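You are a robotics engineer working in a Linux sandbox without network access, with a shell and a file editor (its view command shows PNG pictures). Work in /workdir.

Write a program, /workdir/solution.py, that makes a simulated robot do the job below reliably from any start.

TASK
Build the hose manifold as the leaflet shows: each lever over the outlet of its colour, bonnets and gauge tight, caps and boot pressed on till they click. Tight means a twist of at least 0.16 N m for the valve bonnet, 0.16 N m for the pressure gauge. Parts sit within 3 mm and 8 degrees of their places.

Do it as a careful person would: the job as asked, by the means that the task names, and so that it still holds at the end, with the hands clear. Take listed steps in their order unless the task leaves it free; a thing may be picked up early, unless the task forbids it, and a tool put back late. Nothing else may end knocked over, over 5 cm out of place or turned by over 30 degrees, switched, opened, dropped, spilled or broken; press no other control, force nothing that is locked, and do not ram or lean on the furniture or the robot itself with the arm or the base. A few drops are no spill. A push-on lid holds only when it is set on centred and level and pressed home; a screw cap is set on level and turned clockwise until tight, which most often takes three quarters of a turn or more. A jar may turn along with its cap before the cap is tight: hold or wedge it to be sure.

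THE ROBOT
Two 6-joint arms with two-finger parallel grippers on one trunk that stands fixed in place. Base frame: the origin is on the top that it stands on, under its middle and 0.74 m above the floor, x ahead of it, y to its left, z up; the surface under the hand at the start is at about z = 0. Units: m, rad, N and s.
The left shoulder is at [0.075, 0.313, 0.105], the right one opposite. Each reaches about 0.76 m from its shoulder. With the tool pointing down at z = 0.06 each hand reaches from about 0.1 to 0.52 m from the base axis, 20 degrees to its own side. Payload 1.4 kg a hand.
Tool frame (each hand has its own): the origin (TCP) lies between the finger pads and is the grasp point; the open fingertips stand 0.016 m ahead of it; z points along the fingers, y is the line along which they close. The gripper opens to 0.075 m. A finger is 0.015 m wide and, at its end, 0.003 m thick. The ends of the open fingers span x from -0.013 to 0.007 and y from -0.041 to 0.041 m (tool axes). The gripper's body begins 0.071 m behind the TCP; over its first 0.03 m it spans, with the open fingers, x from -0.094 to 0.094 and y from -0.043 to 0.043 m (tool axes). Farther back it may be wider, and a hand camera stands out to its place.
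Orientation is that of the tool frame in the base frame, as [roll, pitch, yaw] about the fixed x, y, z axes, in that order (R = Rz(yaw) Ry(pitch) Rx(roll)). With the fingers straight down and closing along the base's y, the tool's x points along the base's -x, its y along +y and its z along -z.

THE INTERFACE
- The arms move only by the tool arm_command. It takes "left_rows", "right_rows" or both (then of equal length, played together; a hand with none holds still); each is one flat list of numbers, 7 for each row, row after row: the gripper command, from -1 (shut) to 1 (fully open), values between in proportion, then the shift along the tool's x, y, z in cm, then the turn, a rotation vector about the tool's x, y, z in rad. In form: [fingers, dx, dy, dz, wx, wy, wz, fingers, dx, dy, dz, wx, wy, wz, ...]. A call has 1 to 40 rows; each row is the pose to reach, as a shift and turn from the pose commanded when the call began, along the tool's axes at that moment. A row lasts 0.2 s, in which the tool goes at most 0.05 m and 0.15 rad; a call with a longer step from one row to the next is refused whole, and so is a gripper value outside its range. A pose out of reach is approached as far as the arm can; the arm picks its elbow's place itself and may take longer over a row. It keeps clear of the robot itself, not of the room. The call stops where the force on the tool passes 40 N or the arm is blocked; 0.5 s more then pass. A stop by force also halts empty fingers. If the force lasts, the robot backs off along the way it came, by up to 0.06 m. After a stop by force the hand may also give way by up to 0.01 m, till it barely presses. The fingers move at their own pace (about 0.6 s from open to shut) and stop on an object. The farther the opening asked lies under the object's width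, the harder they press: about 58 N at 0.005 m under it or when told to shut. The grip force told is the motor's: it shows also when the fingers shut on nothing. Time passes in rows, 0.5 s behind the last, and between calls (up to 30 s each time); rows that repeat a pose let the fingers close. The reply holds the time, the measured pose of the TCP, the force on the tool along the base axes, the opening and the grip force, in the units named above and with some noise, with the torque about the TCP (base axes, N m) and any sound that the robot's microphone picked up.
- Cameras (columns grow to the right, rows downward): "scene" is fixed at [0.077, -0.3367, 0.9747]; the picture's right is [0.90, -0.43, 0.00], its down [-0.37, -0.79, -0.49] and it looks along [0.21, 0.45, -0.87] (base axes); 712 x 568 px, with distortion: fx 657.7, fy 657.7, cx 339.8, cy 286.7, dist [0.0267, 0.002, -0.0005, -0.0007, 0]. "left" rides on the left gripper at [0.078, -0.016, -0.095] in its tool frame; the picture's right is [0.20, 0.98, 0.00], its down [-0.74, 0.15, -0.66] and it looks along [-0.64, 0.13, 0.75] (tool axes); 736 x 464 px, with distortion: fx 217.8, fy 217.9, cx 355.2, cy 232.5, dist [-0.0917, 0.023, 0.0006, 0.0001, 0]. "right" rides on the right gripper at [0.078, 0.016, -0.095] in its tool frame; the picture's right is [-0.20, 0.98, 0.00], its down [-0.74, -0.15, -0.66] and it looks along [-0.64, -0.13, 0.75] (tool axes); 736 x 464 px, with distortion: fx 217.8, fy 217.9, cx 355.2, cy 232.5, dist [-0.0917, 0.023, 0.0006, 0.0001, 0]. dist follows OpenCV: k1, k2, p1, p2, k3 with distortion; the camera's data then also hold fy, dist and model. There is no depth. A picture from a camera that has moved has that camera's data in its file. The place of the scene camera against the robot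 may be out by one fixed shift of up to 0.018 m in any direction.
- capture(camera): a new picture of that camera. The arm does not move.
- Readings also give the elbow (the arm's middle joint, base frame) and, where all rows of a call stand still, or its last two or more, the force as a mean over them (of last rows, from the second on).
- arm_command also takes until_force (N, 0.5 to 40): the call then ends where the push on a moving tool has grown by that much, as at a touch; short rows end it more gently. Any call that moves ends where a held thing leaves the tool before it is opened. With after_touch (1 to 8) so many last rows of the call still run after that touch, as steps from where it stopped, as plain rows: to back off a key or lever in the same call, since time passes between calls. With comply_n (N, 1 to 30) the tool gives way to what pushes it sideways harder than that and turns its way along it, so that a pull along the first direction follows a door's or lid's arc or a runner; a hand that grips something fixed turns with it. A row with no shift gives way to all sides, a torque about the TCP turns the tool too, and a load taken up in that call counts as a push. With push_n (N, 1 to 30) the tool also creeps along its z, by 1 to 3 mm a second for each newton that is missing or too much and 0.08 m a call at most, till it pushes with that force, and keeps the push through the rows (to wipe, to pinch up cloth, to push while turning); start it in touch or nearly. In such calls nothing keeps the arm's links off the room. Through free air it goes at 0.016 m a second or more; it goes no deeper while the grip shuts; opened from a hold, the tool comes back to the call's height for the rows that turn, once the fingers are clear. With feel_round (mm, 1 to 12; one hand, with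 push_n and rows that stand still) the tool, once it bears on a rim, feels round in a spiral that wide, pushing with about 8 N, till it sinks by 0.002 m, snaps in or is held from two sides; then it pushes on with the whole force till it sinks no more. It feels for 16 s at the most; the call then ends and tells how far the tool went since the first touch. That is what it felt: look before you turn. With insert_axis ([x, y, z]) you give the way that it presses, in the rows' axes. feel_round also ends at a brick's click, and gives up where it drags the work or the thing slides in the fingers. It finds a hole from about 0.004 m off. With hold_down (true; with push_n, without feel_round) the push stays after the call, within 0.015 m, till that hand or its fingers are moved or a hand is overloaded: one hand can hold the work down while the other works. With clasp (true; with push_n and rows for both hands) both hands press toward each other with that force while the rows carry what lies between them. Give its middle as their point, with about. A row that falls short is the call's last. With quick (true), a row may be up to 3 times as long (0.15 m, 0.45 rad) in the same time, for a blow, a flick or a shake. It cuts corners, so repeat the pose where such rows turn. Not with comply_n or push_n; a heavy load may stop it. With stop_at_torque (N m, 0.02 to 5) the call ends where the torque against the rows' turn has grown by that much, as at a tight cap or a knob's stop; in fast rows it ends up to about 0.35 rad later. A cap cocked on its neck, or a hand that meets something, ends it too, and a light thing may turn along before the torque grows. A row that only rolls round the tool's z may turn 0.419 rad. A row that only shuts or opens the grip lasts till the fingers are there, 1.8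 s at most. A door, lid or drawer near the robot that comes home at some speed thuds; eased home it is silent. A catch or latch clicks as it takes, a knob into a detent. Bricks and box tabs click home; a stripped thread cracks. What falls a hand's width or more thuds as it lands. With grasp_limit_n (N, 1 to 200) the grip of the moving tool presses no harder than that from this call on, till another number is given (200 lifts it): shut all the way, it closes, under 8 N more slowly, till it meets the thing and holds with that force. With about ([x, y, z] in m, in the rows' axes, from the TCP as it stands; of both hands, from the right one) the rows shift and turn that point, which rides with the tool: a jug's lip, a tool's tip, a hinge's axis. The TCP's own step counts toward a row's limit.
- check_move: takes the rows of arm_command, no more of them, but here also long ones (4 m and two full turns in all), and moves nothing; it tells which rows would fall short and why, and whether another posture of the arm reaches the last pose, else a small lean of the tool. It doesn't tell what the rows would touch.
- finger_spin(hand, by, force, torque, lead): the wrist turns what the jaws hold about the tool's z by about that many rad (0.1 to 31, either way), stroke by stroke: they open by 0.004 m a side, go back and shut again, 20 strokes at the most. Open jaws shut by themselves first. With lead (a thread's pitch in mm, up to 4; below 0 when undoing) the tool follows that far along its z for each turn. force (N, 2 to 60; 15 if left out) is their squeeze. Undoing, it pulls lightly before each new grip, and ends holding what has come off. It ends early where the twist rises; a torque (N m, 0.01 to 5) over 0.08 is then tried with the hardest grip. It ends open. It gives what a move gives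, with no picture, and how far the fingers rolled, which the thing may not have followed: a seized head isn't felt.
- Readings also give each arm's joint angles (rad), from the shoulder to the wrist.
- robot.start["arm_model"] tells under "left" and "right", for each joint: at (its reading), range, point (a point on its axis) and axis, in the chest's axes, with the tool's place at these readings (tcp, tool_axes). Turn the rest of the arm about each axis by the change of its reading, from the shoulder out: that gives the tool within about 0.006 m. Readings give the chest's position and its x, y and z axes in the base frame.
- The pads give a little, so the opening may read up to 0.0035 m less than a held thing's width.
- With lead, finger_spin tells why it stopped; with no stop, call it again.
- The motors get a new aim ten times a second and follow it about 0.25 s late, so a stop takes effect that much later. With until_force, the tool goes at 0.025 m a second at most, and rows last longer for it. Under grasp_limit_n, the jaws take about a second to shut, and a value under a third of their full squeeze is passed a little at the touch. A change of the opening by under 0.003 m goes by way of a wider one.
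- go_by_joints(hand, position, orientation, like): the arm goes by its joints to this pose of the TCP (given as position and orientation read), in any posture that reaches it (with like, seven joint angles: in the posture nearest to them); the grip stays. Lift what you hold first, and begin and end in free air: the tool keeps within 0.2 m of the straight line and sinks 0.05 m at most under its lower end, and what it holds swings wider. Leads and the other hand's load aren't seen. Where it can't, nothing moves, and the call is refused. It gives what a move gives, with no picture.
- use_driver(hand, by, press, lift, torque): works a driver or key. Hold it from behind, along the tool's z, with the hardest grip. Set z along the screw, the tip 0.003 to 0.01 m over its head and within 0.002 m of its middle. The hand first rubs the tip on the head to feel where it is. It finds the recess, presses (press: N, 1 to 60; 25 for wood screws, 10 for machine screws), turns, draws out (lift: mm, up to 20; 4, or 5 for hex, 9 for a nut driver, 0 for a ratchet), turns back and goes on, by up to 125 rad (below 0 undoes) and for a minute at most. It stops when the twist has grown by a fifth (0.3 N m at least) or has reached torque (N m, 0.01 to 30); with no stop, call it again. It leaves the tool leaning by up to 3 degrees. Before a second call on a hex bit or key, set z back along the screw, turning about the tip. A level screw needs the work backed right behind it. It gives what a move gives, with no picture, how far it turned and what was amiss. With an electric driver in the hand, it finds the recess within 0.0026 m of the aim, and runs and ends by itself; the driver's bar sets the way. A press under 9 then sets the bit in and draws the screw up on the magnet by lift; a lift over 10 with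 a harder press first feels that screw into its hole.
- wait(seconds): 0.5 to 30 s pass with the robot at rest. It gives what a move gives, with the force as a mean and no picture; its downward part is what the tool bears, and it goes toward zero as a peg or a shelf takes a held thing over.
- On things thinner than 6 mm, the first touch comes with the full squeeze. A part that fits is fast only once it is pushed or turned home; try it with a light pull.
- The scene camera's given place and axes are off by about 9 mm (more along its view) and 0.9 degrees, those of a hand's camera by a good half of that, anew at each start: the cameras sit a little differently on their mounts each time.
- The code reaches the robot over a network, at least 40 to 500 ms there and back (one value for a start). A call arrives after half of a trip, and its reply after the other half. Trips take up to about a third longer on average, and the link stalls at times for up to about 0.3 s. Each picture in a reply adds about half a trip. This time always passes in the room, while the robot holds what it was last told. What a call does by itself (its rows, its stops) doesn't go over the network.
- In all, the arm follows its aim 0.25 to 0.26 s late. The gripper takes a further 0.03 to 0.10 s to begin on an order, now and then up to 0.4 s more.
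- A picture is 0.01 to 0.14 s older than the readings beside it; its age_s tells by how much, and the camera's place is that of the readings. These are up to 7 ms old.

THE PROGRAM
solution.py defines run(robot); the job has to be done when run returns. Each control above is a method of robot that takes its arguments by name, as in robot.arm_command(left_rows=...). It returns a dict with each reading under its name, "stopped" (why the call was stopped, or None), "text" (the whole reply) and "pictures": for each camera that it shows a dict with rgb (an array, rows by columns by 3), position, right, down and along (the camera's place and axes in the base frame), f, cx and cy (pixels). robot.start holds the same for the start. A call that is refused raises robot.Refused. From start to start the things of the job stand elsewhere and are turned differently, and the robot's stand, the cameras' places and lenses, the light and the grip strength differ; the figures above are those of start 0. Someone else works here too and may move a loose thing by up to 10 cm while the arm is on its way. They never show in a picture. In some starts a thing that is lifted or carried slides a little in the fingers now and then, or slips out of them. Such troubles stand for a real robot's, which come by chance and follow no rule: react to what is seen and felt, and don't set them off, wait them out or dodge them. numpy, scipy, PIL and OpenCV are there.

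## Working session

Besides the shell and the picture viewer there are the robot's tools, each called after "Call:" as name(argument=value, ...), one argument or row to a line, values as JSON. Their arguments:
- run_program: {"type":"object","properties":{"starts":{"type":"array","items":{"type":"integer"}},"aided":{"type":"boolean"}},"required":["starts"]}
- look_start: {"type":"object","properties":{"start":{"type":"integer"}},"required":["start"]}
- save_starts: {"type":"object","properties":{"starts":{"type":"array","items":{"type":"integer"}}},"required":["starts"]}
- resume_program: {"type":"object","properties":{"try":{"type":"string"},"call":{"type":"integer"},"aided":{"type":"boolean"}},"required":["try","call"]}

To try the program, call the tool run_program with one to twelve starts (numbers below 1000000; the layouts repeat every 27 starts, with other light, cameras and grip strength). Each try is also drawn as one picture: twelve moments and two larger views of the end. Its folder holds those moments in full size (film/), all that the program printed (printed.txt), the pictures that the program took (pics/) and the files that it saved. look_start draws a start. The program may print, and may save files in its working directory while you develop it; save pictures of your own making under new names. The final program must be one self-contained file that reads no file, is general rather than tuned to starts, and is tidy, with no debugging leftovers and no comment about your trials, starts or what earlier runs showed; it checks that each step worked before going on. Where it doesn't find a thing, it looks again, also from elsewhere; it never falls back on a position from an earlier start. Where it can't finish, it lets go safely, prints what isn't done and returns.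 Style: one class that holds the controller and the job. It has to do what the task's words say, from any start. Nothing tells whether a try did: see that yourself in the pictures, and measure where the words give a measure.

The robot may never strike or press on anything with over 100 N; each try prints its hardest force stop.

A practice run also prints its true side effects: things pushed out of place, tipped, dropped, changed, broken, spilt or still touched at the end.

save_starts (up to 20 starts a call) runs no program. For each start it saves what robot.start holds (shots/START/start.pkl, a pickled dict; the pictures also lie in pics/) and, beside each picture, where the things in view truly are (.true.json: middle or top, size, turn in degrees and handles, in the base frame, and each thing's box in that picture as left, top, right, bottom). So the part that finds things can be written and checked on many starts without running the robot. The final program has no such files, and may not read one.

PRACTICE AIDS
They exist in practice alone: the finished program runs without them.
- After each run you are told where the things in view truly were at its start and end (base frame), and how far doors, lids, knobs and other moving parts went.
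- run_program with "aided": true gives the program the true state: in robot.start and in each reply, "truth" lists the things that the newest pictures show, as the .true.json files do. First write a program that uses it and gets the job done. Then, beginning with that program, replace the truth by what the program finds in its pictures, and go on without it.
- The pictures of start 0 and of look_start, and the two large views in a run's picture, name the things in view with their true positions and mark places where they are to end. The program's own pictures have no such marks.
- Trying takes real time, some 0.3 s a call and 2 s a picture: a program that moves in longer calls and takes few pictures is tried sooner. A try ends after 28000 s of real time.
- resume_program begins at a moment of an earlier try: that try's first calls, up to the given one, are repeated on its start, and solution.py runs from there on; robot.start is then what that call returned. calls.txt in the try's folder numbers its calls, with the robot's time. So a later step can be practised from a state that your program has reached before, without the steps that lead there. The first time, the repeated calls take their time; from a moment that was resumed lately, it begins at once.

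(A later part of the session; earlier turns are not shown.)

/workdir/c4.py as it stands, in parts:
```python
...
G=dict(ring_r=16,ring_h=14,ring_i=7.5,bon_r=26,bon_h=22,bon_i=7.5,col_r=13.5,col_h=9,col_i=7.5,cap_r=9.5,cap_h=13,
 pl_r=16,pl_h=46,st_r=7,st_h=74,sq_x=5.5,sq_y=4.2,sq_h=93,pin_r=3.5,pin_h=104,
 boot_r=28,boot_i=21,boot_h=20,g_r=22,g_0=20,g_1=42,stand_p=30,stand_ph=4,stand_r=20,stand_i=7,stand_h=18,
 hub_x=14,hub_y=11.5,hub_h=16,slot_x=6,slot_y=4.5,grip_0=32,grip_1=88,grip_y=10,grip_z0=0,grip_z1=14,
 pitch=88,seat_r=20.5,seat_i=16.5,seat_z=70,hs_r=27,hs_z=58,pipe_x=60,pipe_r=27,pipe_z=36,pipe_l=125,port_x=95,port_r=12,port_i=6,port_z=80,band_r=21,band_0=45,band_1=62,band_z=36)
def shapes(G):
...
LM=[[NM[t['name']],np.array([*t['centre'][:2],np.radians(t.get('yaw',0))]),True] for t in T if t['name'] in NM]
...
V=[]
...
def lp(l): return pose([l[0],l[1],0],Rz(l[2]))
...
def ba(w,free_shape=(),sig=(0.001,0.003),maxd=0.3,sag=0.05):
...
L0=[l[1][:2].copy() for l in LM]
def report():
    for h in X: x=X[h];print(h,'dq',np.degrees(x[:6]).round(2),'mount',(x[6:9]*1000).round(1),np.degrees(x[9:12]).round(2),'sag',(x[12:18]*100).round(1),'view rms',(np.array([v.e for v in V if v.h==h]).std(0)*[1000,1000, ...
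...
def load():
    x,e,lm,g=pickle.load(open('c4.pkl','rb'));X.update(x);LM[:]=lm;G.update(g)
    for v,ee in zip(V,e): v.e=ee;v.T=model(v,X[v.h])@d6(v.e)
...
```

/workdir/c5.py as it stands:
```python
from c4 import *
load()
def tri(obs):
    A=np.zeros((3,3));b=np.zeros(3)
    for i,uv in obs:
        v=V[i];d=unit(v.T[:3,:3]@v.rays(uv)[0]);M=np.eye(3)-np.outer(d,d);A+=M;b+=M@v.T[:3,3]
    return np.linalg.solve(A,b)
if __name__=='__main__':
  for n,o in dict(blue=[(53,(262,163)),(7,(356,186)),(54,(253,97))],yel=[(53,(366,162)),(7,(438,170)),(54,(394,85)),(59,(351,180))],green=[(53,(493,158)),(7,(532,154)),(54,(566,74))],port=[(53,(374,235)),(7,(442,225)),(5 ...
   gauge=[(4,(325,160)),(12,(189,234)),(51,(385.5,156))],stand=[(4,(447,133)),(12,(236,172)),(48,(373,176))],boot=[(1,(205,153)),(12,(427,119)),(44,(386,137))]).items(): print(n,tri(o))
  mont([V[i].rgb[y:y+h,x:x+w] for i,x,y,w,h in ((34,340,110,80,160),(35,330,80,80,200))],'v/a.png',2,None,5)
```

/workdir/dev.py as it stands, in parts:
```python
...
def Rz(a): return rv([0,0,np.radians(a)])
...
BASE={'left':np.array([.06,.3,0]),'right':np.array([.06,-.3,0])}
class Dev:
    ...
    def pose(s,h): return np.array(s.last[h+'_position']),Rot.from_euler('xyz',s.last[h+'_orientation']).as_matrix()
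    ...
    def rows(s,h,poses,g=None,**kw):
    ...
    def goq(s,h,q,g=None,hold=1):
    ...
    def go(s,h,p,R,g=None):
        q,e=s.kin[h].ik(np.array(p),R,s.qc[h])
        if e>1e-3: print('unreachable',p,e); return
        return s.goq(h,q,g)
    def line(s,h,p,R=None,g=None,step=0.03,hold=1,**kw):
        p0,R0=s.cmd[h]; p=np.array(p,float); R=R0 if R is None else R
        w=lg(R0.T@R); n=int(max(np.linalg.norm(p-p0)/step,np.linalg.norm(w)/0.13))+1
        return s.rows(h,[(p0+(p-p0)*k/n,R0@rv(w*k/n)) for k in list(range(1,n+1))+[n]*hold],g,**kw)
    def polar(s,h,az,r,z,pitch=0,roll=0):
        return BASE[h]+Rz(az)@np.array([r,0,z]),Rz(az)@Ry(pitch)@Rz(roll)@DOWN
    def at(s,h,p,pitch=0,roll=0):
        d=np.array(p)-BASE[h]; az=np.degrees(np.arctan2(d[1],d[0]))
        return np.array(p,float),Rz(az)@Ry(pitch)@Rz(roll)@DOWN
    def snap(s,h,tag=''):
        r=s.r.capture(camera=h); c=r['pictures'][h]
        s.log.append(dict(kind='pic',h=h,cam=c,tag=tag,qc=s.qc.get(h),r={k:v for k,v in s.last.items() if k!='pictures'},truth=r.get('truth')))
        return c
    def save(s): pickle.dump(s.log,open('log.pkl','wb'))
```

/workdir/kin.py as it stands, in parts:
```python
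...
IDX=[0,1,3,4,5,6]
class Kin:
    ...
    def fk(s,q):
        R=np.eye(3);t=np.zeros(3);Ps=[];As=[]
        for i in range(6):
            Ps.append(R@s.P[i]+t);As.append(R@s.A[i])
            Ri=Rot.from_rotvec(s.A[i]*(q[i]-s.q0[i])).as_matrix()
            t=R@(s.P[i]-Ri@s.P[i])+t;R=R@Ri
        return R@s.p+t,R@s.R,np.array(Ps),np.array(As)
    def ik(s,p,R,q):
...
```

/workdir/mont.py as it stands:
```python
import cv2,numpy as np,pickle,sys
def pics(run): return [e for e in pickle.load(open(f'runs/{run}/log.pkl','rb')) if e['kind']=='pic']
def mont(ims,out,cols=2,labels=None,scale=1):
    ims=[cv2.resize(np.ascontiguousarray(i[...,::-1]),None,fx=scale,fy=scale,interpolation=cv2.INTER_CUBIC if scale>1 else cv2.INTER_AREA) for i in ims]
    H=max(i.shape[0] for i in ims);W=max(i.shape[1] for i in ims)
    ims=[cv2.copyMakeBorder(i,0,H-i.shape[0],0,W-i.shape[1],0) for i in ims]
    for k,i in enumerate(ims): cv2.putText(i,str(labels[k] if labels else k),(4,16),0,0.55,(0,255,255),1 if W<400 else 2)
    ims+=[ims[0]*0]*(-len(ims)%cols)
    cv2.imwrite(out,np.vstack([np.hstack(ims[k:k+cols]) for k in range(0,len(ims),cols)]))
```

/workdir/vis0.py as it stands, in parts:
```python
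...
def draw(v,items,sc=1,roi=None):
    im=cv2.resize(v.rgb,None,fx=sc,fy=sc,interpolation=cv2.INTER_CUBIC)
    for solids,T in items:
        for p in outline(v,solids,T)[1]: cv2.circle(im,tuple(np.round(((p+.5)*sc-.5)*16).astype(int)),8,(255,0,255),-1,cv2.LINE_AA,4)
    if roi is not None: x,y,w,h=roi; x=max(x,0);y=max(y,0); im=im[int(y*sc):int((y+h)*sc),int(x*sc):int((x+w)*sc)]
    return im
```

View /workdir/v/a.png

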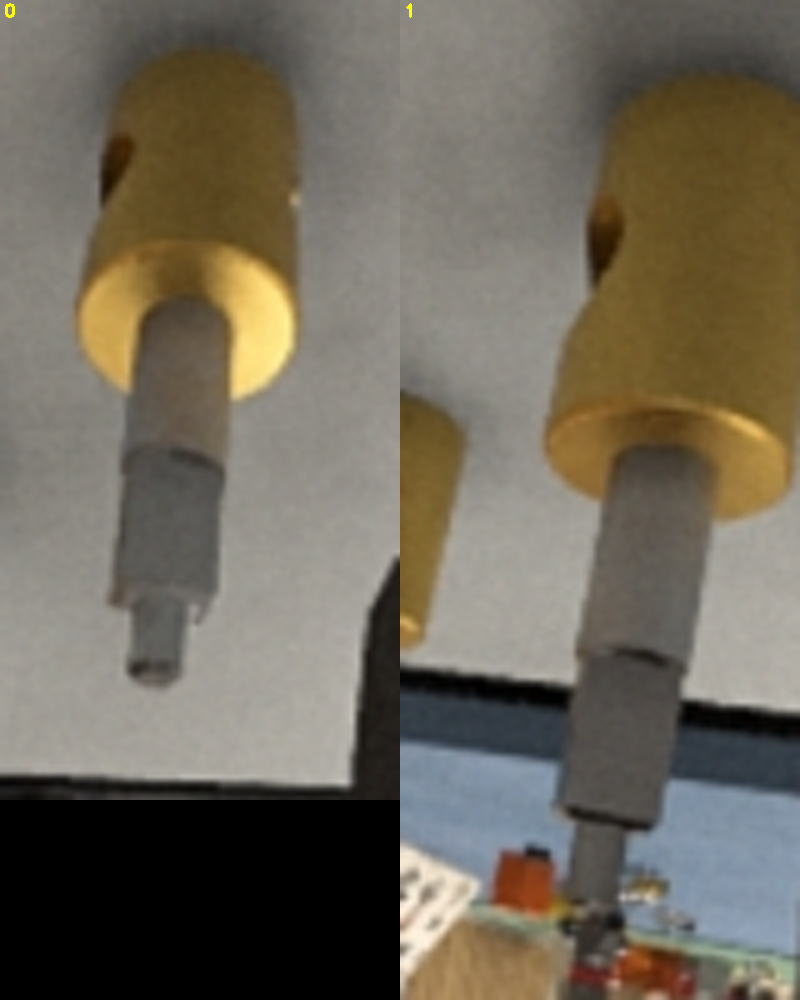

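```bash
cd /workdir; cat > c6.py <<'E'
from c5 import *
import c4
G.update(pitch=90,seat_z=70,port_x=87,port_z=79,g_1=40,g_0=20,boot_h=18)
def lever(c,yaw):
    a=np.radians(yaw+90);return np.array([c[0]-0.037*np.cos(a),c[1]-0.037*np.sin(a),a])
LM+=[['body',np.array([.443,.171,np.radians(3)]),False],['gauge',np.array([.263,.128,0]),False],['stand',np.array([.2714,.2695,0]),False],['boot',np.array([.386,.468,0]),False],
 ['lever',lever([.222,-.122],-69+180),False],['lever',lever([.358,-.106],10+180),False]]
c4.L0[:]=[l[1][:2].copy() for l in LM]
for l in LM: 
    if l[0]=='plug': l[1][2]+=np.pi/2
for w in (6,5,4,3): ba(w,sig=(.0005,.0015))
ks=list(G)
for w in (5,5,4,4,3,3,2,2,2): ba(w,ks,sig=(.0007,.002),maxd=0.26)
report();print({k:round(float(v),1) for k,v in G.items()});print([(n,l.round(4)[:2],np.degrees(l[2]).round(1)) for n,l,_ in LM if n in('plug','body','gauge','stand','boot','lever')])
pickle.dump((X,[v.e for v in V],LM,G),open('c6.pkl','wb'))
S=shapes(G);items=[(S[n],lp(l)) for n,l,_ in LM]
mont([draw(V[i],items,2,r) for i,r in ((34,(290,100,180,180)),(44,(290,50,180,180)),(48,(290,80,180,180)),(52,(290,80,180,180)),(53,(200,60,180,180)),(54,(300,30,180,180)),(56,(280,80,180,180)),(74,(290,50,180,180)),(80,(250,100,180,180)),(76,(250,100,180,180)),(70,(290,100,180,180)),(42,(290,100,180,180)))],'v/a.png',4)
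E
time python3 c6.py | tail -5
```

```text
w 2 obs 171 med 0.376
left dq [-1.11 -0.62  0.1  -0.7  -2.2   2.07] mount [-4.9 -2.2 -7.3] [-0.16  0.19 -0.31] sag [ 0.   0.5  2.2  5.8 -3.4  3.3] view rms [0.78 0.86 0.58 0.09 0.11 0.13]
right dq [ 0.07  4.44  0.69  0.71  0.24 -2.1 ] mount [ 0.3 -0.2 -3.8] [-1.27 -0.44 -0.63] sag [ 0.  -4.6 -3.9  0.4 -0.8 -0.2] view rms [0.64 0.6  0.37 0.05 0.07 0.05]
{'ring_r': 16.0, 'ring_h': 12.9, 'ring_i': 7.5, 'bon_r': 25.3, 'bon_h': 21.4, 'bon_i': 7.5, 'col_r': 13.5, 'col_h': 7.4, 'col_i': 8.1, 'cap_r': 9.4, 'cap_h': 9.7, 'pl_r': 15.9, 'pl_h': 47.7, 'st_r': 6.9, 'st_h': 74.5, 'sq_x': 5.7, 'sq_y': 4.2, 'sq_h': 95.4, 'pin_r': 3.3, 'pin_h': 104.7, 'boot_r': 26.9, 'boot_i': 19.5, 'boot_h': 20.2, 'g_r': 19.6, 'g_0': 16.0, 'g_1': 38.1, 'stand_p': 29.8, 'stand_ph': 4.6, 'stand_r': 19.9, 'stand_i': 7.4, 'stand_h': 19.2, 'hub_x': 12.8, 'hub_y': 11.1, 'hub_h': 13.2, 'slot_x': 6.7, 'slot_y': 4.1, 'grip_0': 33.0, 'grip_1': 88.8, 'grip_y': 9.3, 'grip_z0': -0.2, 'grip_z1': 12.5, 'pitch': 92.6, 'seat_r': 18.6, 'seat_i': 17.3, 'seat_z': 71.6, 'hs_r': 26.1, 'hs_z': 58.4, 'pipe_x': 61.7, 'pipe_r': 30.8, 'pipe_z': 37.4, 'pipe_l': 125.0, 'port_x': 83.8, 'port_r': 13.1, 'port_i': 6.3, 'port_z': 79.3, 'band_r': 20.4, 'band_0': 50.0, 'band_1': 63.9, 'band_z': 36.7}
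[('plug', array([0.174 , 0.5728]), np.float64(197.5)), ('plug', array([0.2504, 0.6526]), np.float64(80.4)), ('plug', array([0.5981, 0.5198]), np.float64(-37.0)), ('body', array([0.4452, 0.1712]), np.float64(3.4)), ('gauge', array([0.2657, 0.1264]), np.float64(0.0)), ('stand', array([0.2701, 0.2682]), np.float64(0.4)), ('boot', array([0.3877, 0.468 ]), np.float64(0.0)), ('lever', array([ 0.2575, -0.1084]), np.float64(200.3)), ('lever', array([ 0.3533, -0.0702]), np.float64(278.9))]
real	0m41.870s
user	0m54.772s
sys	0m0.811s
```

View /workdir/v/a.png

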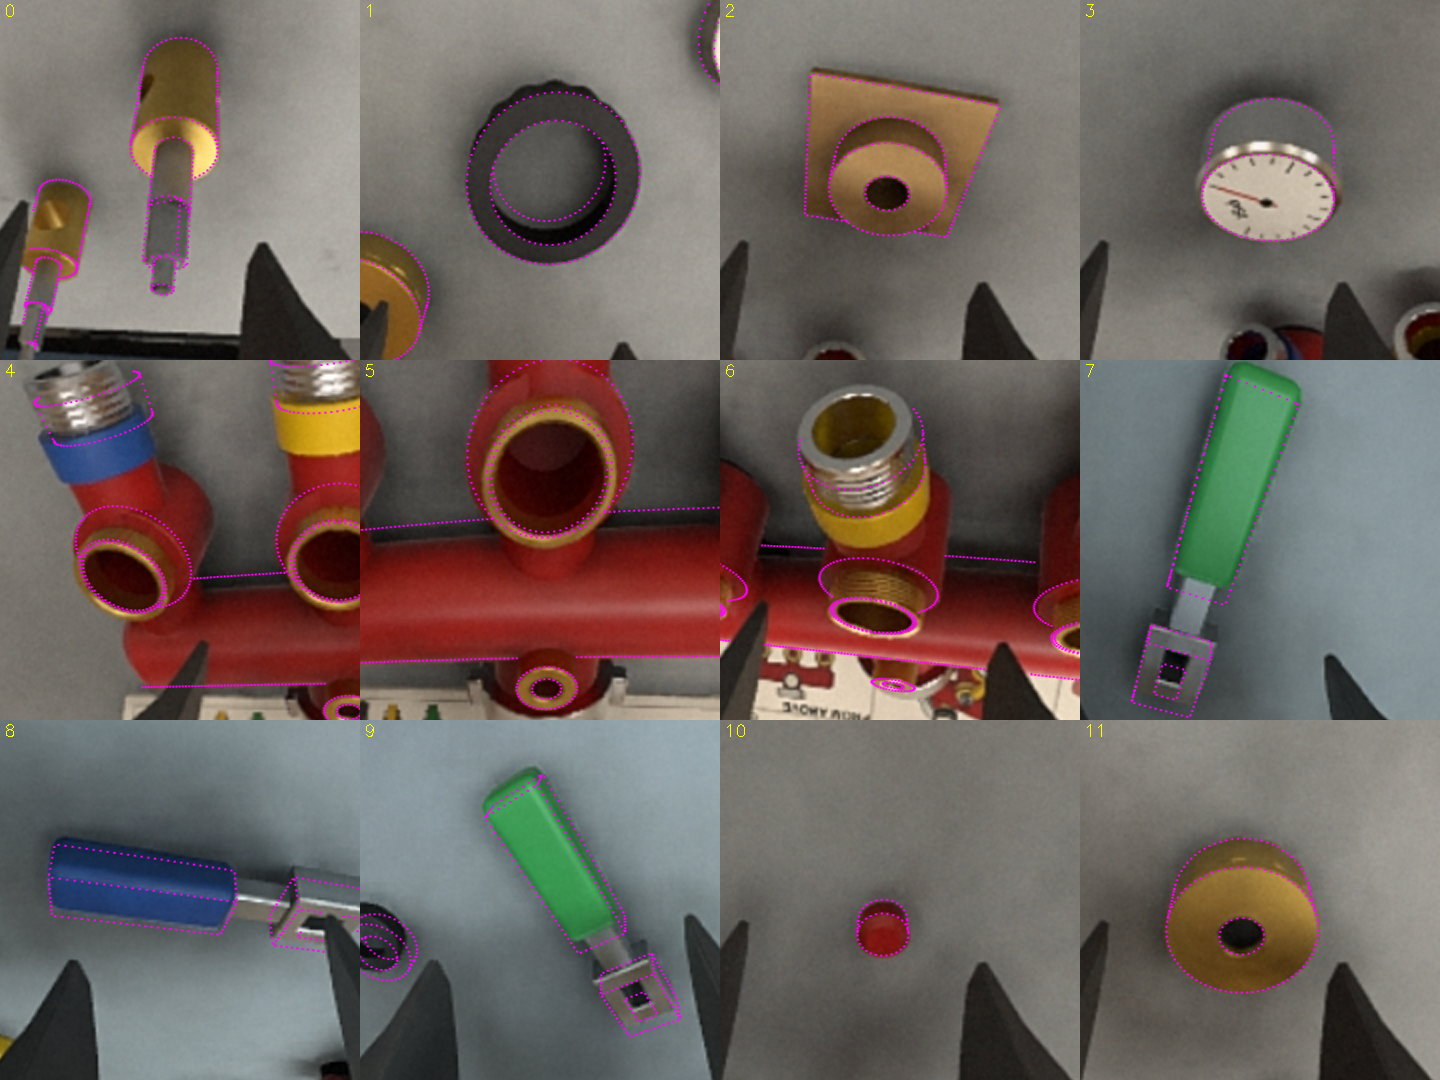

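```bash
cd /workdir; python3 -c "
from mont import *
P=pics('004_start0')
g=lambda im:(255*(im/255.)**0.55).astype(np.uint8)
a=[g(P[i]['cam']['rgb'][185:400,170:530]) for i in (0,20)]
b=cv2.imread('runs/003_start0/pics/022_left.png')[...,::-1]
mont(a+[g(b[185:400,170:530])],'v/a.png',2,None,2.1)
import json
for i in range(1,12):
    s=pickle.load(open(f'shots/{i}/start.pkl','rb'));o=[]
    for h in ('left','right'):
        im=s['pictures'][h]['rgb'].max(2).astype(float)
        for x0,x1 in ((275,325),(395,440)):
            m=im[180:250,x0:x1]<0.6*np.median(im[150:190,x0:x1]); ys,xs=np.nonzero(m)
            o.append((int(xs[0]+x0),int(ys[0]+180)) if len(xs) else None)
    print(i,o)
"
```

```text
1 [(310, 180), (420, 209), (293, 213), (435, 189)]
2 [(281, 180), (422, 196), (298, 215), (408, 193)]
3 [(275, 180), (414, 180), (291, 215), (424, 193)]
4 [(275, 180), (413, 219), (306, 190), (412, 193)]
5 [(287, 191), (417, 214), (287, 207), (425, 183)]
6 [(275, 196), (419, 221), (288, 208), (419, 186)]
7 [(293, 197), (419, 218), (309, 191), (411, 197)]
8 [(276, 183), (403, 180), (275, 209), (430, 201)]
9 [(295, 180), (438, 211), (313, 180), (415, 196)]
10 [(287, 184), (421, 214), (283, 219), (413, 198)]
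11 [(304, 197), (395, 180), (275, 193), (414, 194)]
```

View /workdir/v/a.png

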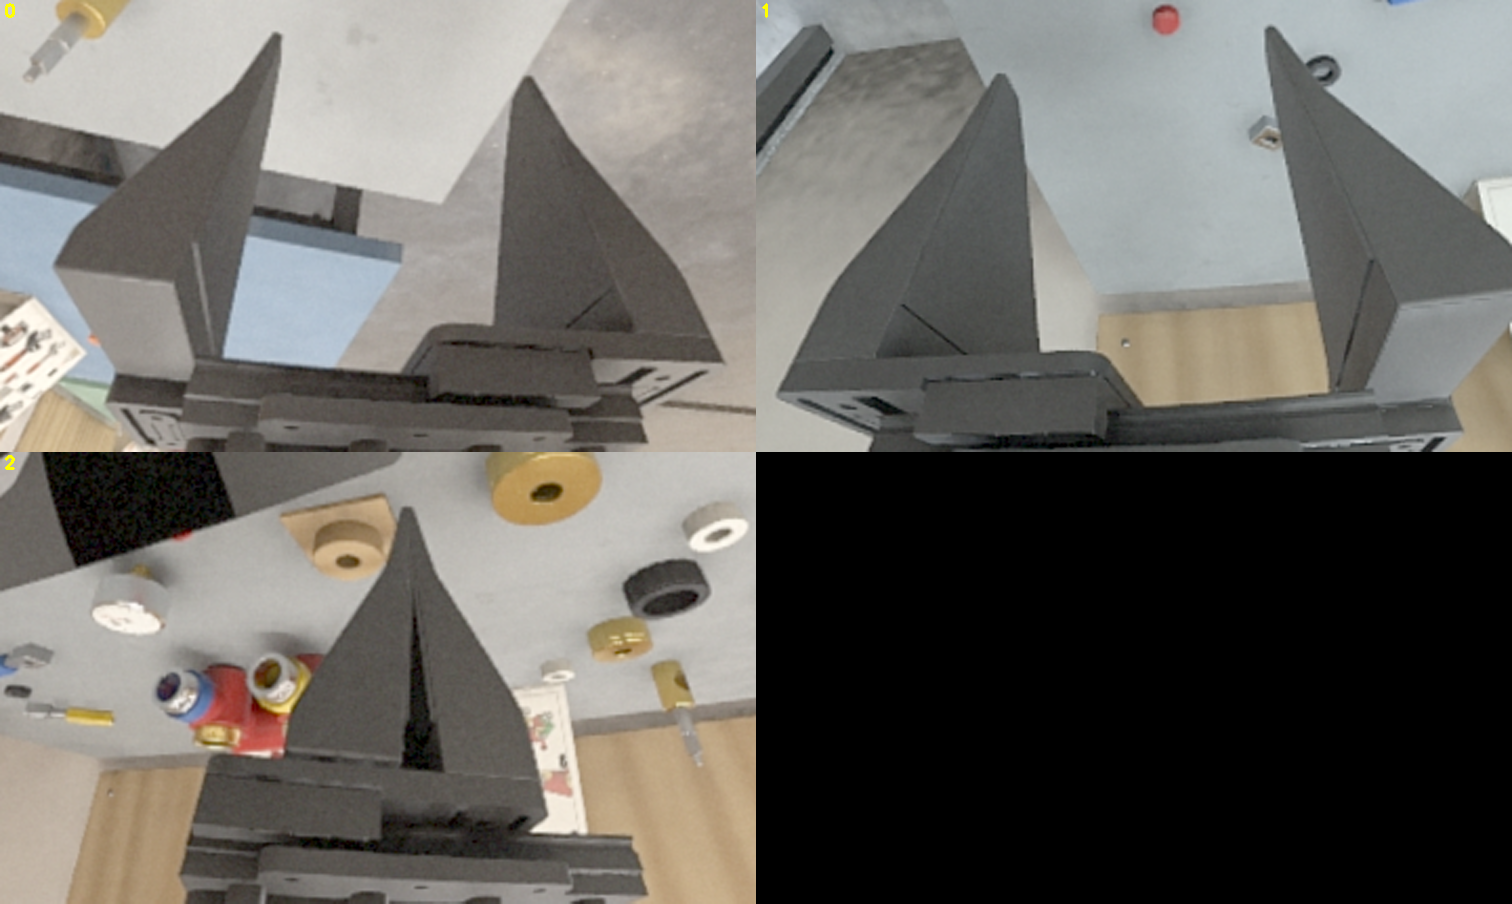

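```bash
cd /workdir; cat >> dev.py <<'E'
def pose4(p,R): T=np.eye(4);T[:3,:3]=R;T[:3,3]=p;return T
def grav(k,q):
    p,R,Ps,As=k.fk(q)
    ms=[(1.5,(Ps[1]+Ps[2])/2,2),(1.0,(Ps[2]+Ps[3])/2,3),(0.45,Ps[4],4),(0.4,Ps[5],5),(0.7,p-R[:,2]*0.09,6)]
    return np.array([sum(m*As[i]@np.cross(c-Ps[i],[0,0,-9.81]) for m,c,n in ms if n>i) for i in range(6)])
W=np.array([9,15,15,10,10,12])*1e-3
class Dev2(Dev):
    def __init__(s,robot):
        super().__init__(robot); s.X=pickle.load(open('/workdir/c6.pkl','rb'))[0]; s.out=open('out.txt','w')
    def say(s,*a): print(*a,file=s.out,flush=True)
    def dq(s,h,q): x=s.X[h]; return x[:6]+x[12:18]*grav(s.kin[h],q)*0.1
    def qf(s,h): return s.kin[h].ik(*s.pose(h),s.q(h))[0]
    def true(s,h): q=s.qf(h); return s.kin[h].fk(q+s.dq(h,q))[:2]
    def qfor(s,h,p,R):
        q,e=s.kin[h].ik(np.array(p),R,s.qc[h]); q=q-s.dq(h,q)
        if e>1e-3: s.say('unreachable',p,e)
        return np.clip(q,s.kin[h].rng[:,0]+.002,s.kin[h].rng[:,1]-.002)
    def tgo(s,h,p,R,g=None): return s.goq(h,s.qfor(h,p,R),g)
    def tline(s,h,p,R,g=None,**kw): return s.line(h,*s.kin[h].fk(s.qfor(h,p,R))[:2],g=g,**kw)
    def qrows(s,h,qs,**kw): return s.rows(h,[s.kin[h].fk(q)[:2] for q in qs],**kw)
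    def st(s,h,tag=''):
        p,R=s.true(h); s.say(tag,'t',s.last['time'],'p',(p*1000).round(1),'z',R[:,2].round(3),'lag',((s.qf(h)-s.qc[h])*1000).round(),'F',s.last[h+'_wrist_force'],'M',s.last[h+'_torque'],'w',s.last[h+'_width'],s.last[h+'_gripper_force'],s.last['stopped'],[l for l in s.last['text'].split('\n') if not l.startswith(('left_','right_','chest','time')) and 'joints allow' not in l])
E
cat > solution.py <<'E'
import sys; sys.path.insert(0,'/workdir')
from dev import *
def run(robot):
    d=Dev2(robot); h='left'; rs=np.random.RandomState(0)
    try:
        d.go(h,*d.polar(h,50,0.27,0.17,-10))
        for mode in range(4):
            E=[]
            for k in range(5):
                q=d.qfor(h,*d.polar(h,rs.uniform(-20,0),rs.uniform(.25,.33),rs.uniform(.12,.145),0,rs.uniform(-20,20)))
                d.goq(h,q); e=[]
                for it in range(3):
                    if mode==0: d.qrows(h,[q+W*a for a in (1.6,-1.5,1.4,-1.3,1.2,-1.1,1,-.9,.8,-.7,0)])
                    if mode==1: d.qrows(h,[q+W*a for a in np.repeat((1.4,-1.25,1.1,-1,.9,-.8,0),2)])
                    if mode==2: d.qrows(h,[q+W*a for a in (3,-2.7,2.4,-2.1,1.8,-1.5,1.2,-.9,0)])
                    if mode==3:
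                        err=q-d.qf(h); d.qrows(h,[q+W*np.clip(err/.0015,-1,1)*(0.8+0.1*it)]*2)
                    e.append((d.pose(h)[0]-d.kin[h].fk(q)[0])*1000)
                    d.say(mode,k,it,e[-1].round(1),((d.qf(h)-q)*1000).round())
        p,R=d.at(h,[0.4452,0.1712,0.13],-10); d.tgo(h,p,R); d.snap(h)
        p[2]=0.072; d.tline(h,p,R); d.st(h,'down'); d.snap(h)
        d.line(h,d.cmd[h][0],g=-1,hold=3); d.st(h,'grip'); d.snap(h)
        for k in range(6):
            p[0]-=0.011; d.tline(h,p,R); d.st(h,'pull')
        d.snap(h); p[0]+=.01
        for k in range(6):
            p[2]+=0.006; d.tline(h,p,R); d.st(h,'lift')
        d.snap(h); robot.capture(camera='scene')
        p[2]=0.072; d.tline(h,p,R); d.line(h,d.cmd[h][0],g=1,hold=3); p[2]=.14; d.tline(h,p,R); d.snap(h)
    finally: d.save()
E
```

```text
(no output)
```

Call:
run_program(
  starts=[0],
)

```text
start 0: the program crashed; ended at 115 s after 43 calls; force stops 0; side effects: none; picture: runs/006_start0/film.png
truly, at the start (base frame, m): manifold body middle [0.476, 0.174, 0.04], turned -87.0 degrees; valve plug middle [0.176, 0.573, 0.052], turned 69.0 degrees; gland ring middle [0.437, 0.579, 0.007], turned 124.0 degrees; spacer collar middle [0.436, -0.189, 0.005], turned -149.0 degrees; valve lever middle [0.222, -0.122, 0.008], turned -69.0 degrees; valve plug middle [0.251, 0.652, 0.052], turned -1.0 degrees; gland ring middle [0.318, 0.483, 0.007], turned 70.0 degrees; spacer collar middle [0.248, -0.268, 0.005], turned -165.0 degrees; valve lever middle [0.521, -0.196, 0.008], turned 142.0 degrees; valve plug middle [0.598, 0.52, 0.052], turned -126.0 degrees; gland ring middle [0.548, 0.399, 0.007], turned 88.0 degrees; spacer collar middle [0.222, -0.209, 0.005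], turned 43.0 degrees; valve lever middle [0.358, -0.106, 0.008], turned 10.0 degrees; valve bonnet middle [0.24, 0.378, 0.011], turned 92.0 degrees; stem cap middle [0.226, 0.185, 0.007], turned -16.0 degrees; valve bonnet middle [0.474, 0.449, 0.011], turned 129.0 degrees
truly, at the end (base frame, m): manifold body middle [0.476, 0.174, 0.04], turned -87.0 degrees; valve plug middle [0.176, 0.573, 0.052], turned 69.0 degrees; gland ring middle [0.437, 0.579, 0.007], turned 124.0 degrees; spacer collar middle [0.436, -0.189, 0.005], turned -149.0 degrees; valve lever middle [0.222, -0.122, 0.008], turned -69.0 degrees; valve plug middle [0.251, 0.652, 0.052], turned -1.0 degrees; gland ring middle [0.318, 0.483, 0.007], turned 70.0 degrees; spacer collar middle [0.248, -0.268, 0.005], turned -165.0 degrees; valve lever middle [0.521, -0.196, 0.008], turned 142.0 degrees; valve plug middle [0.598, 0.52, 0.052], turned -126.0 degrees; gland ring middle [0.548, 0.399, 0.007], turned 88.0 degrees; spacer collar middle [0.222, -0.209, 0.005], turned 43.0 degrees; valve lever middle [0.358, -0.106, 0.008], turned 10.0 degrees; valve bonnet middle [0.24, 0.378, 0.011], turned 92.0 degrees; stem cap middle [0.226, 0.185, 0.007], turned -16.0 degrees; valve bonnet middle [0.474, 0.449, 0.011], turned 129.0 degrees
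Traceback (most recent call last):
  File "solution.py", line 15, in run
    if mode==2: d.qrows(h,[q+W*a for a in (3,-2.7,2.4,-2.1,1.8,-1.5,1.2,-.9,0)])
                ~~~~~~~^^^^^^^^^^^^^^^^^^^^^^^^^^^^^^^^^^^^^^^^^^^^^^^^^^^^^^^^^
  File "/workdir/dev.py", line 77, in qrows
    def qrows(s,h,qs,**kw): return s.rows(h,[s.kin[h].fk(q)[:2] for q in qs],**kw)
                                   ~~~~~~^^^^^^^^^^^^^^^^^^^^^^^^^^^^^^^^^^^^^^^^^
  File "/workdir/dev.py", line 24, in rows
    r=s.r.arm_command(**{h+'_rows':[float(x) for x in rows]},**kw)
Refused: row 2 steps farther than a row can; nothing moved
```

```bash
cd /workdir; cat runs/006_start0/out.txt | tr -s ' ' | awk 'NR>60 || NR%3!=2'
```

```text
0 0 0 [-0.9 -0.6 -1.4] [-0. -4. 10. -7. -6. -2.]
0 0 2 [-0.1 -0.4 0.8] [-1. -2. -1. 1. -4. 1.]
0 1 0 [-1.4 0.8 -2.5] [-3. 9. 1. 6. -4. -4.]
0 1 2 [-0.2 -0.1 -2.7] [-1. 10. 0. 2. -3. -2.]
0 2 0 [ 1. -0.8 -3.2] [ 1. 15. -3. 1. -1. 4.]
0 2 2 [-0.1 -0.8 -3.3] [ 2. 13. 0. 2. -0. 4.]
0 3 0 [-3.4 -0.1 -2.2] [ 1. -2. 14. 0. -2. 7.]
0 3 2 [-0.9 -0.1 -0.1] [-1. -1. 2. 2. -2. 5.]
0 4 0 [-0.8 0.2 -4.4] [-1. 9. 8. -3. -3. -2.]
0 4 2 [-1.3 -0.1 -4. ] [-1. 8. 7. -1. -4. 1.]
1 0 0 [-0.6 -0.4 -1.7] [ 1. 9. -4. 7. 1. 3.]
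1 0 2 [-0.2 0.3 -1.9] [-1. 7. -0. 2. 1. 1.]
1 1 0 [-1. 0.4 -3.3] [-2. 10. 3. 3. -3. 0.]
1 1 2 [ 1.5 -0.9 0.7] [-0. 4. -9. 2. -2. 2.]
1 2 0 [-2.2 -0.4 -1.7] [ 2. 2. 6. 3. -0. 5.]
1 2 2 [-0.2 1.5 -0.5] [-4. 1. 1. 1. 1. -2.]
1 3 0 [-2. 1. -1.3] [-2. 1. 5. 4. -0. 0.]
1 3 2 [-0.5 0.5 -0.4] [-1. 4. -2. 5. 2. 2.]
1 4 0 [-1. 0.2 0. ] [ 0. -5. 7. -2. 1. 1.]
1 4 2 [ 0.6 -0.9 -1. ] [ 2. 5. -2. 0. 0. 4.]
```

```bash
cd /workdir; python3 - <<'E'
s=open('solution.py').read()
s=s.replace("for mode in range(4):","for mode in (2,3):").replace("if mode==2: d.qrows(h,[q+W*a for a in (3,-2.7,2.4,-2.1,1.8,-1.5,1.2,-.9,0)])",
"""if mode==2 and it==0: d.qrows(h,[d.qf(h)]*2)
                    if mode==2:
                        err=d.kin[h].fk(q)[0]-d.pose(h)[0]; p_,R_,Ps,As=d.kin[h].fk(q); J=np.cross(As,p_-Ps).T
                        dq=np.zeros(6); dq[3:5]=np.linalg.solve(J[:2,3:5],err[:2])
                        d.qrows(h,[d.qf(h)+dq+W*np.clip(dq/.001,-1,1)*0.9]*2)""").replace("for it in range(3)","for it in range(4)").replace("range(5)","range(4)").replace("(0.8+0.1*it)","0.9")
open('solution.py','w').write(s)
E
```

```text
(no output)
```

Call:
run_program(
  starts=[0],
)

```text
start 0: the program ran to its end; ended at 79 s after 70 calls; force stops 0; side effects: none; picture: runs/007_start0/film.png
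truly, at the start (base frame, m): manifold body middle [0.476, 0.174, 0.04], turned -87.0 degrees; valve plug middle [0.176, 0.573, 0.052], turned 69.0 degrees; gland ring middle [0.437, 0.579, 0.007], turned 124.0 degrees; spacer collar middle [0.436, -0.189, 0.005], turned -149.0 degrees; valve lever middle [0.222, -0.122, 0.008], turned -69.0 degrees; valve plug middle [0.251, 0.652, 0.052], turned -1.0 degrees; gland ring middle [0.318, 0.483, 0.007], turned 70.0 degrees; spacer collar middle [0.248, -0.268, 0.005], turned -165.0 degrees; valve lever middle [0.521, -0.196, 0.008], turned 142.0 degrees; valve plug middle [0.598, 0.52, 0.052], turned -126.0 degrees; gland ring middle [0.548, 0.399, 0.007], turned 88.0 degrees; spacer collar middle [0.222, -0.209, 0.005], turned 43.0 degrees; valve lever middle [0.358, -0.106, 0.008], turned 10.0 degrees; valve bonnet middle [0.24, 0.378, 0.011], turned 92.0 degrees; stem cap middle [0.226, 0.185, 0.007], turned -16.0 degrees; valve bonnet middle [0.474, 0.449, 0.011], turned 129.0 degrees
truly, at the end (base frame, m): manifold body middle [0.476, 0.174, 0.04], turned -87.0 degrees; gland ring middle [0.437, 0.579, 0.007], turned 124.0 degrees; spacer collar middle [0.436, -0.189, 0.005], turned -149.0 degrees; valve lever middle [0.222, -0.122, 0.008], turned -69.0 degrees; gland ring middle [0.318, 0.483, 0.007], turned 70.0 degrees; spacer collar middle [0.248, -0.268, 0.005], turned -165.0 degrees; valve lever middle [0.521, -0.196, 0.008], turned 142.0 degrees; valve plug middle [0.598, 0.52, 0.052], turned -126.0 degrees; gland ring middle [0.548, 0.399, 0.007], turned 88.0 degrees; spacer collar middle [0.222, -0.209, 0.005], turned 43.0 degrees; valve lever middle [0.358, -0.106, 0.008], turned 10.0 degrees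; valve bonnet middle [0.24, 0.378, 0.011], turned 92.0 degrees; stem cap middle [0.226, 0.185, 0.007], turned -16.0 degrees; valve bonnet middle [0.474, 0.449, 0.011], turned 129.0 degrees; stem cap middle [0.194, 0.034, 0.007], turned -19.0 degrees; stem cap middle [0.373, -0.3, 0.007], turned 26.0 degrees
```

```bash
cd /workdir; cat runs/007_start0/out.txt | tr -s ' '
```

```text
2 0 0 [-0.4 -0.4 -0.8] [ -3. -15. 21. -20. -10. -7.]
2 0 1 [ 0.2 -0.9 -1.2] [ -1. -17. 23. -25. -9. -6.]
2 0 2 [-0.2 -0.5 -1.1] [ -2. -16. 23. -23. -9. -5.]
2 0 3 [ 0.2 -0.3 -1.1] [ -3. -17. 23. -25. -9. -6.]
2 1 0 [ 0.3 0.7 -1.6] [ -9. 12. -7. 7. -14. -12.]
2 1 1 [ 0.3 0.7 -1.6] [ -9. 12. -7. 7. -14. -12.]
2 1 2 [ 0.3 0.7 -1.6] [ -9. 12. -7. 7. -14. -12.]
2 1 3 [ 0.3 0.6 -1.6] [ -8. 12. -7. 7. -14. -12.]
2 2 0 [-0.8 -1.4 -0.8] [ 3. 13. -10. 15. -1. 7.]
2 2 1 [-0. -0.8 -0.9] [ 4. 15. -11. 13. 4. 8.]
2 2 2 [-0. -0.4 -0.9] [ 2. 15. -11. 13. 3. 8.]
2 2 3 [-0. -0.9 -0.9] [ 4. 15. -11. 13. 4. 9.]
2 3 0 [-0.7 1.6 0.1] [-10. -21. 25. -22. -7. 15.]
2 3 1 [ 0.4 1.1 -0.2] [ -9. -20. 24. -27. -7. 15.]
2 3 2 [ 0.1 1.2 -0.3] [-11. -20. 25. -26. -11. 14.]
2 3 3 [ 0.1 0.6 -0.2] [-12. -22. 26. -28. -17. 14.]
3 0 0 [-1.1 -0.4 -1.9] [ 1. 3. 5. -1. -2. 1.]
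3 0 1 [-0.2 1. -1.3] [-4. 5. 0. 3. -1. 1.]
3 0 2 [-0.2 -0.6 -1.6] [ 1. 3. 3. -3. -1. -1.]
3 0 3 [ 0.1 1.3 -1.1] [-5. 4. 1. 1. -2. -0.]
3 1 0 [-0. -0.6 -3. ] [ 1. 10. 1. 0. 1. 8.]
3 1 1 [-0.1 -0.1 -2.8] [ 1. 11. -2. 3. 1. 0.]
3 1 2 [ 0.4 -0.4 -2. ] [ 1. 5. 3. -4. 0. 1.]
3 1 3 [-0. -0.1 -1.7] [ 1. 5. 1. -0. 2. 1.]
3 2 0 [ 0.8 0.2 -2.2] [-3. 9. -1. -0. -2. 2.]
3 2 1 [-0.2 -1. -2.2] [ 3. 9. -1. 1. -2. -2.]
3 2 2 [ 0.5 1.1 -2.1] [-4. 7. 0. 0. 1. 1.]
3 2 3 [-0.1 -1.2 -1.4] [ 3. 5. 1. -1. -2. 2.]
3 3 0 [ 0.1 0. -2.2] [-0. 9. -1. 1. -1. -1.]
3 3 1 [-0.6 -0.4 -2.4] [ 2. 7. 3. 0. 1. -0.]
3 3 2 [-0.5 0.4 -2.3] [-2. 7. 2. 0. -1. -0.]
3 3 3 [-0.4 -0.9 -2.2] [4. 7. 1. 0. 1. 0.]
down t 57.9 p [443. 172.5 80. ] z [ 0.168 -0.055 -0.984] lag [ -2. -15. -8. 21. 1. 10.] F [2.1, -1.5, 2.5] M [0.02, 0.06, 0.05] w 0.0749 0.1 None []
grip t 60.1 p [445.4 172.3 80. ] z [ 0.178 -0.056 -0.983] lag [ -3. -16. -8. 10. 2. 9.] F [3.2, -1.2, 4.4] M [0.03, 0.11, 0.05] w 0.041 58.0 None []
pull t 61.5 p [444.3 171.6 79.8] z [ 0.206 -0.067 -0.976] lag [ -9. -8. -18. -19. -0. 0.] F [7.8, -1.1, 6.5] M [-0.15, 0.22, 0.04] w 0.041 58.4 None []
pull t 62.6 p [443.2 171.2 79.9] z [ 0.235 -0.077 -0.969] lag [-16. -1. -29. -47. -1. -7.] F [9.0, -0.1, 5.5] M [-0.36, 0.25, -0.05] w 0.041 58.3 None []
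pull t 63.7 p [441.3 171.5 79.2] z [ 0.261 -0.082 -0.962] lag [-24. 6. -34. -77. 1. -14.] F [11.5, 0.9, 4.3] M [-0.6, 0.28, -0.1] w 0.041 58.4 None []
pull t 64.8 p [440.4 171.3 79.2] z [ 0.29 -0.088 -0.953] lag [ -30. 14. -41. -109. 4. -22.] F [12.4, 1.9, 2.8] M [-0.7, 0.28, -0.24] w 0.041 57.8 None []
pull t 66.0 p [439.3 171.1 78.9] z [ 0.327 -0.095 -0.94 ] lag [ -37. 14. -34. -155. 8. -33.] F [14.3, 2.8, 1.9] M [-0.75, 0.29, -0.29] w 0.041 57.9 None []
pull t 67.1 p [437.9 170.8 79. ] z [ 0.363 -0.095 -0.927] lag [ -41. 16. -30. -198. 21. -35.] F [16.5, 2.9, 0.0] M [-0.73, 0.3, -0.31] w 0.041 57.9 None []
lift t 68.4 p [438.5 171.2 79. ] z [ 0.352 -0.088 -0.932] lag [ -31. -3. 16. -212. 26. -21.] F [2.4, 5.9, -6.8] M [-0.45, -0.06, -0.15] w 0.041 58.0 None []
lift t 69.5 p [438.7 171. 79.5] z [ 0.342 -0.083 -0.936] lag [ -31. 11. 18. -215. 28. -20.] F [3.6, 5.3, -11.2] M [-0.58, -0.03, -0.12] w 0.041 58.2 None []
lift t 70.7 p [438.8 171. 79.9] z [ 0.336 -0.081 -0.938] lag [ -31. 20. 27. -226. 27. -18.] F [2.1, 6.0, -12.9] M [-0.55, -0.03, -0.11] w 0.041 57.8 None []
lift t 71.8 p [438.9 171.3 80.2] z [ 0.33 -0.078 -0.941] lag [ -32. 28. 38. -238. 28. -17.] F [3.6, 6.8, -16.3] M [-0.55, -0.04, -0.11] w 0.041 58.0 None []
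lift t 72.8 p [439.2 171.3 80.6] z [ 0.318 -0.073 -0.945] lag [ -32. 43. 38. -238. 29. -15.] F [3.4, 6.1, -17.6] M [-0.46, -0.01, -0.05] w 0.041 58.2 None []
lift t 73.9 p [439.1 171.2 80.8] z [ 0.313 -0.071 -0.947] lag [ -32. 47. 53. -254. 28. -16.] F [3.2, 6.2, -20.3] M [-0.46, -0.05, -0.04] w 0.041 58.1 None []
```

```bash
cd /workdir; cat > k1.py <<'E'
from dev import *
import json
st=pickle.load(open('shots/0/start.pkl','rb'));k=Kin(st['arm_model']['left'],np.array([0.0001,0,0.1051]))
L=[e for r in ('007_start0','005_start0','004_start0') for e in pickle.load(open(f'runs/{r}/log.pkl','rb')) if e['kind']=='move' and e['h']=='left']
T=[];E=[];Gs=[]
for e in L:
    r=e['r'];q=np.array(r['left_joint angles'])[IDX];p,R,Ps,As=k.fk(q)
    T.append(np.cross(As,p-Ps)@r['left_wrist_force']+As@r['left_torque']);E.append(q-e['qc']);Gs.append(grav(k,q))
T=np.array(T);E=np.array(E);Gs=np.array(Gs)
for i in range(6):
    A=np.c_[E[:,i],np.ones(len(E)),Gs[:,i]];x=np.linalg.lstsq(A,T[:,i],rcond=None)[0];print(i,x,(A@x-T[:,i]).std(),np.percentile(E[60:,i]*1000,[5,25,50,75,95]))
for i in range(27):
    t=json.load(open(f'shots/{i}/pics/000_scene.true.json'))['things'];b=t[0];a=b['yaw']+90;R=Rz(a)
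    P=[np.array([*b['centre'][:2],0])+R@np.array(o) for o in ([-.031,.0926,0],[-.031,0,0],[-.031,-.0926,0],[.053,0,0])]
    print(i,a,[(round(np.linalg.norm(p-BASE['left']),2),int(np.degrees(np.arctan2(*(p-BASE['left'])[1::-1])))) for p in P])
E
python3 k1.py | sed 's/np.float64//g'
```

```text
0 [62.2878 -0.0413  0.    ] 0.30026285518170365 [-8.9794 -2.5466  1.3298  4.6516  8.1506]
1 [ 7.7694 -1.4411  0.2321] 1.171295342177127 [-18.7873  -8.5825   2.0694  12.3365  22.8617]
2 [88.7741 -2.0223  0.4384] 1.1654889359361091 [-20.6926 -13.6355   0.0855  11.0666  18.5266]
3 [ 2.3606  0.0168 -0.1345] 1.2172282917292585 [-16.0616  -6.6668   2.1773   8.4353  25.1882]
4 [ 8.116   0.0066 -0.5313] 0.14111461861961053 [-11.7253  -8.7253  -8.7252   1.3158  10.8953]
5 [ 3.2784  0.0061 -3.0543] 0.09190144306918853 [-17.9079  -2.5939   1.0157   6.818   15.5722]
0 3.0 [((0.38), -5), ((0.41), -18), ((0.45), -29), ((0.48), -14)]
1 -1.0 [((0.33), -2), ((0.35), -18), ((0.39), -31), ((0.43), -14)]
2 7.0 [((0.35), 6), ((0.36), -8), ((0.39), -21), ((0.44), -5)]
3 0.0 [((0.35), -1), ((0.37), -15), ((0.4), -28), ((0.45), -12)]
4 0.0 [((0.36), 14), ((0.35), 0), ((0.36), -14), ((0.43), 0)]
5 0.0 [((0.34), 0), ((0.35), -15), ((0.39), -28), ((0.43), -12)]
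6 267.0 [((0.49), -5), ((0.4), -6), ((0.31), -7), ((0.41), -18)]
7 3.0 [((0.38), 15), ((0.37), 1), ((0.38), -12), ((0.46), 1)]
8 0.0 [((0.38), 9), ((0.38), -4), ((0.4), -18), ((0.46), -3)]
9 5.0 [((0.34), -16), ((0.39), -29), ((0.44), -39), ((0.46), -23)]
10 92.0 [((0.32), -15), ((0.41), -11), ((0.5), -8), ((0.4), 0)]
11 -2.0 [((0.31), 6), ((0.31), -11), ((0.34), -27), ((0.39), -9)]
12 -3.0 [((0.31), 13), ((0.29), -3), ((0.31), -21), ((0.38), -3)]
13 2.0 [((0.38), -1), ((0.4), -14), ((0.43), -26), ((0.48), -11)]
14 4.0 [((0.35), 3), ((0.37), -11), ((0.4), -24), ((0.45), -8)]
15 4.0 [((0.38), 22), ((0.37), 8), ((0.37), -5), ((0.45), 7)]
16 -6.0 [((0.38), 0), ((0.39), -14), ((0.41), -27), ((0.47), -12)]
17 -6.0 [((0.32), -7), ((0.33), -23), ((0.37), -37), ((0.42), -20)]
18 3.0 [((0.38), -18), ((0.42), -30), ((0.48), -39), ((0.49), -25)]
19 2.0 [((0.39), -9), ((0.42), -22), ((0.47), -32), ((0.5), -18)]
20 -6.0 [((0.31), 11), ((0.29), -6), ((0.31), -23), ((0.38), -6)]
21 0.0 [((0.34), -21), ((0.39), -34), ((0.45), -44), ((0.46), -28)]
22 -11.0 [((0.39), 3), ((0.37), -10), ((0.38), -24), ((0.46), -10)]
23 5.0 [((0.36), 8), ((0.37), -6), ((0.4), -19), ((0.45), -4)]
24 -1.0 [((0.39), -1), ((0.4), -14), ((0.43), -26), ((0.49), -12)]
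25 -1.0 [((0.38), -9), ((0.4), -22), ((0.45), -34), ((0.48), -19)]
26 0.0 [((0.37), 0), ((0.38), -14), ((0.42), -26), ((0.47), -11)]
```

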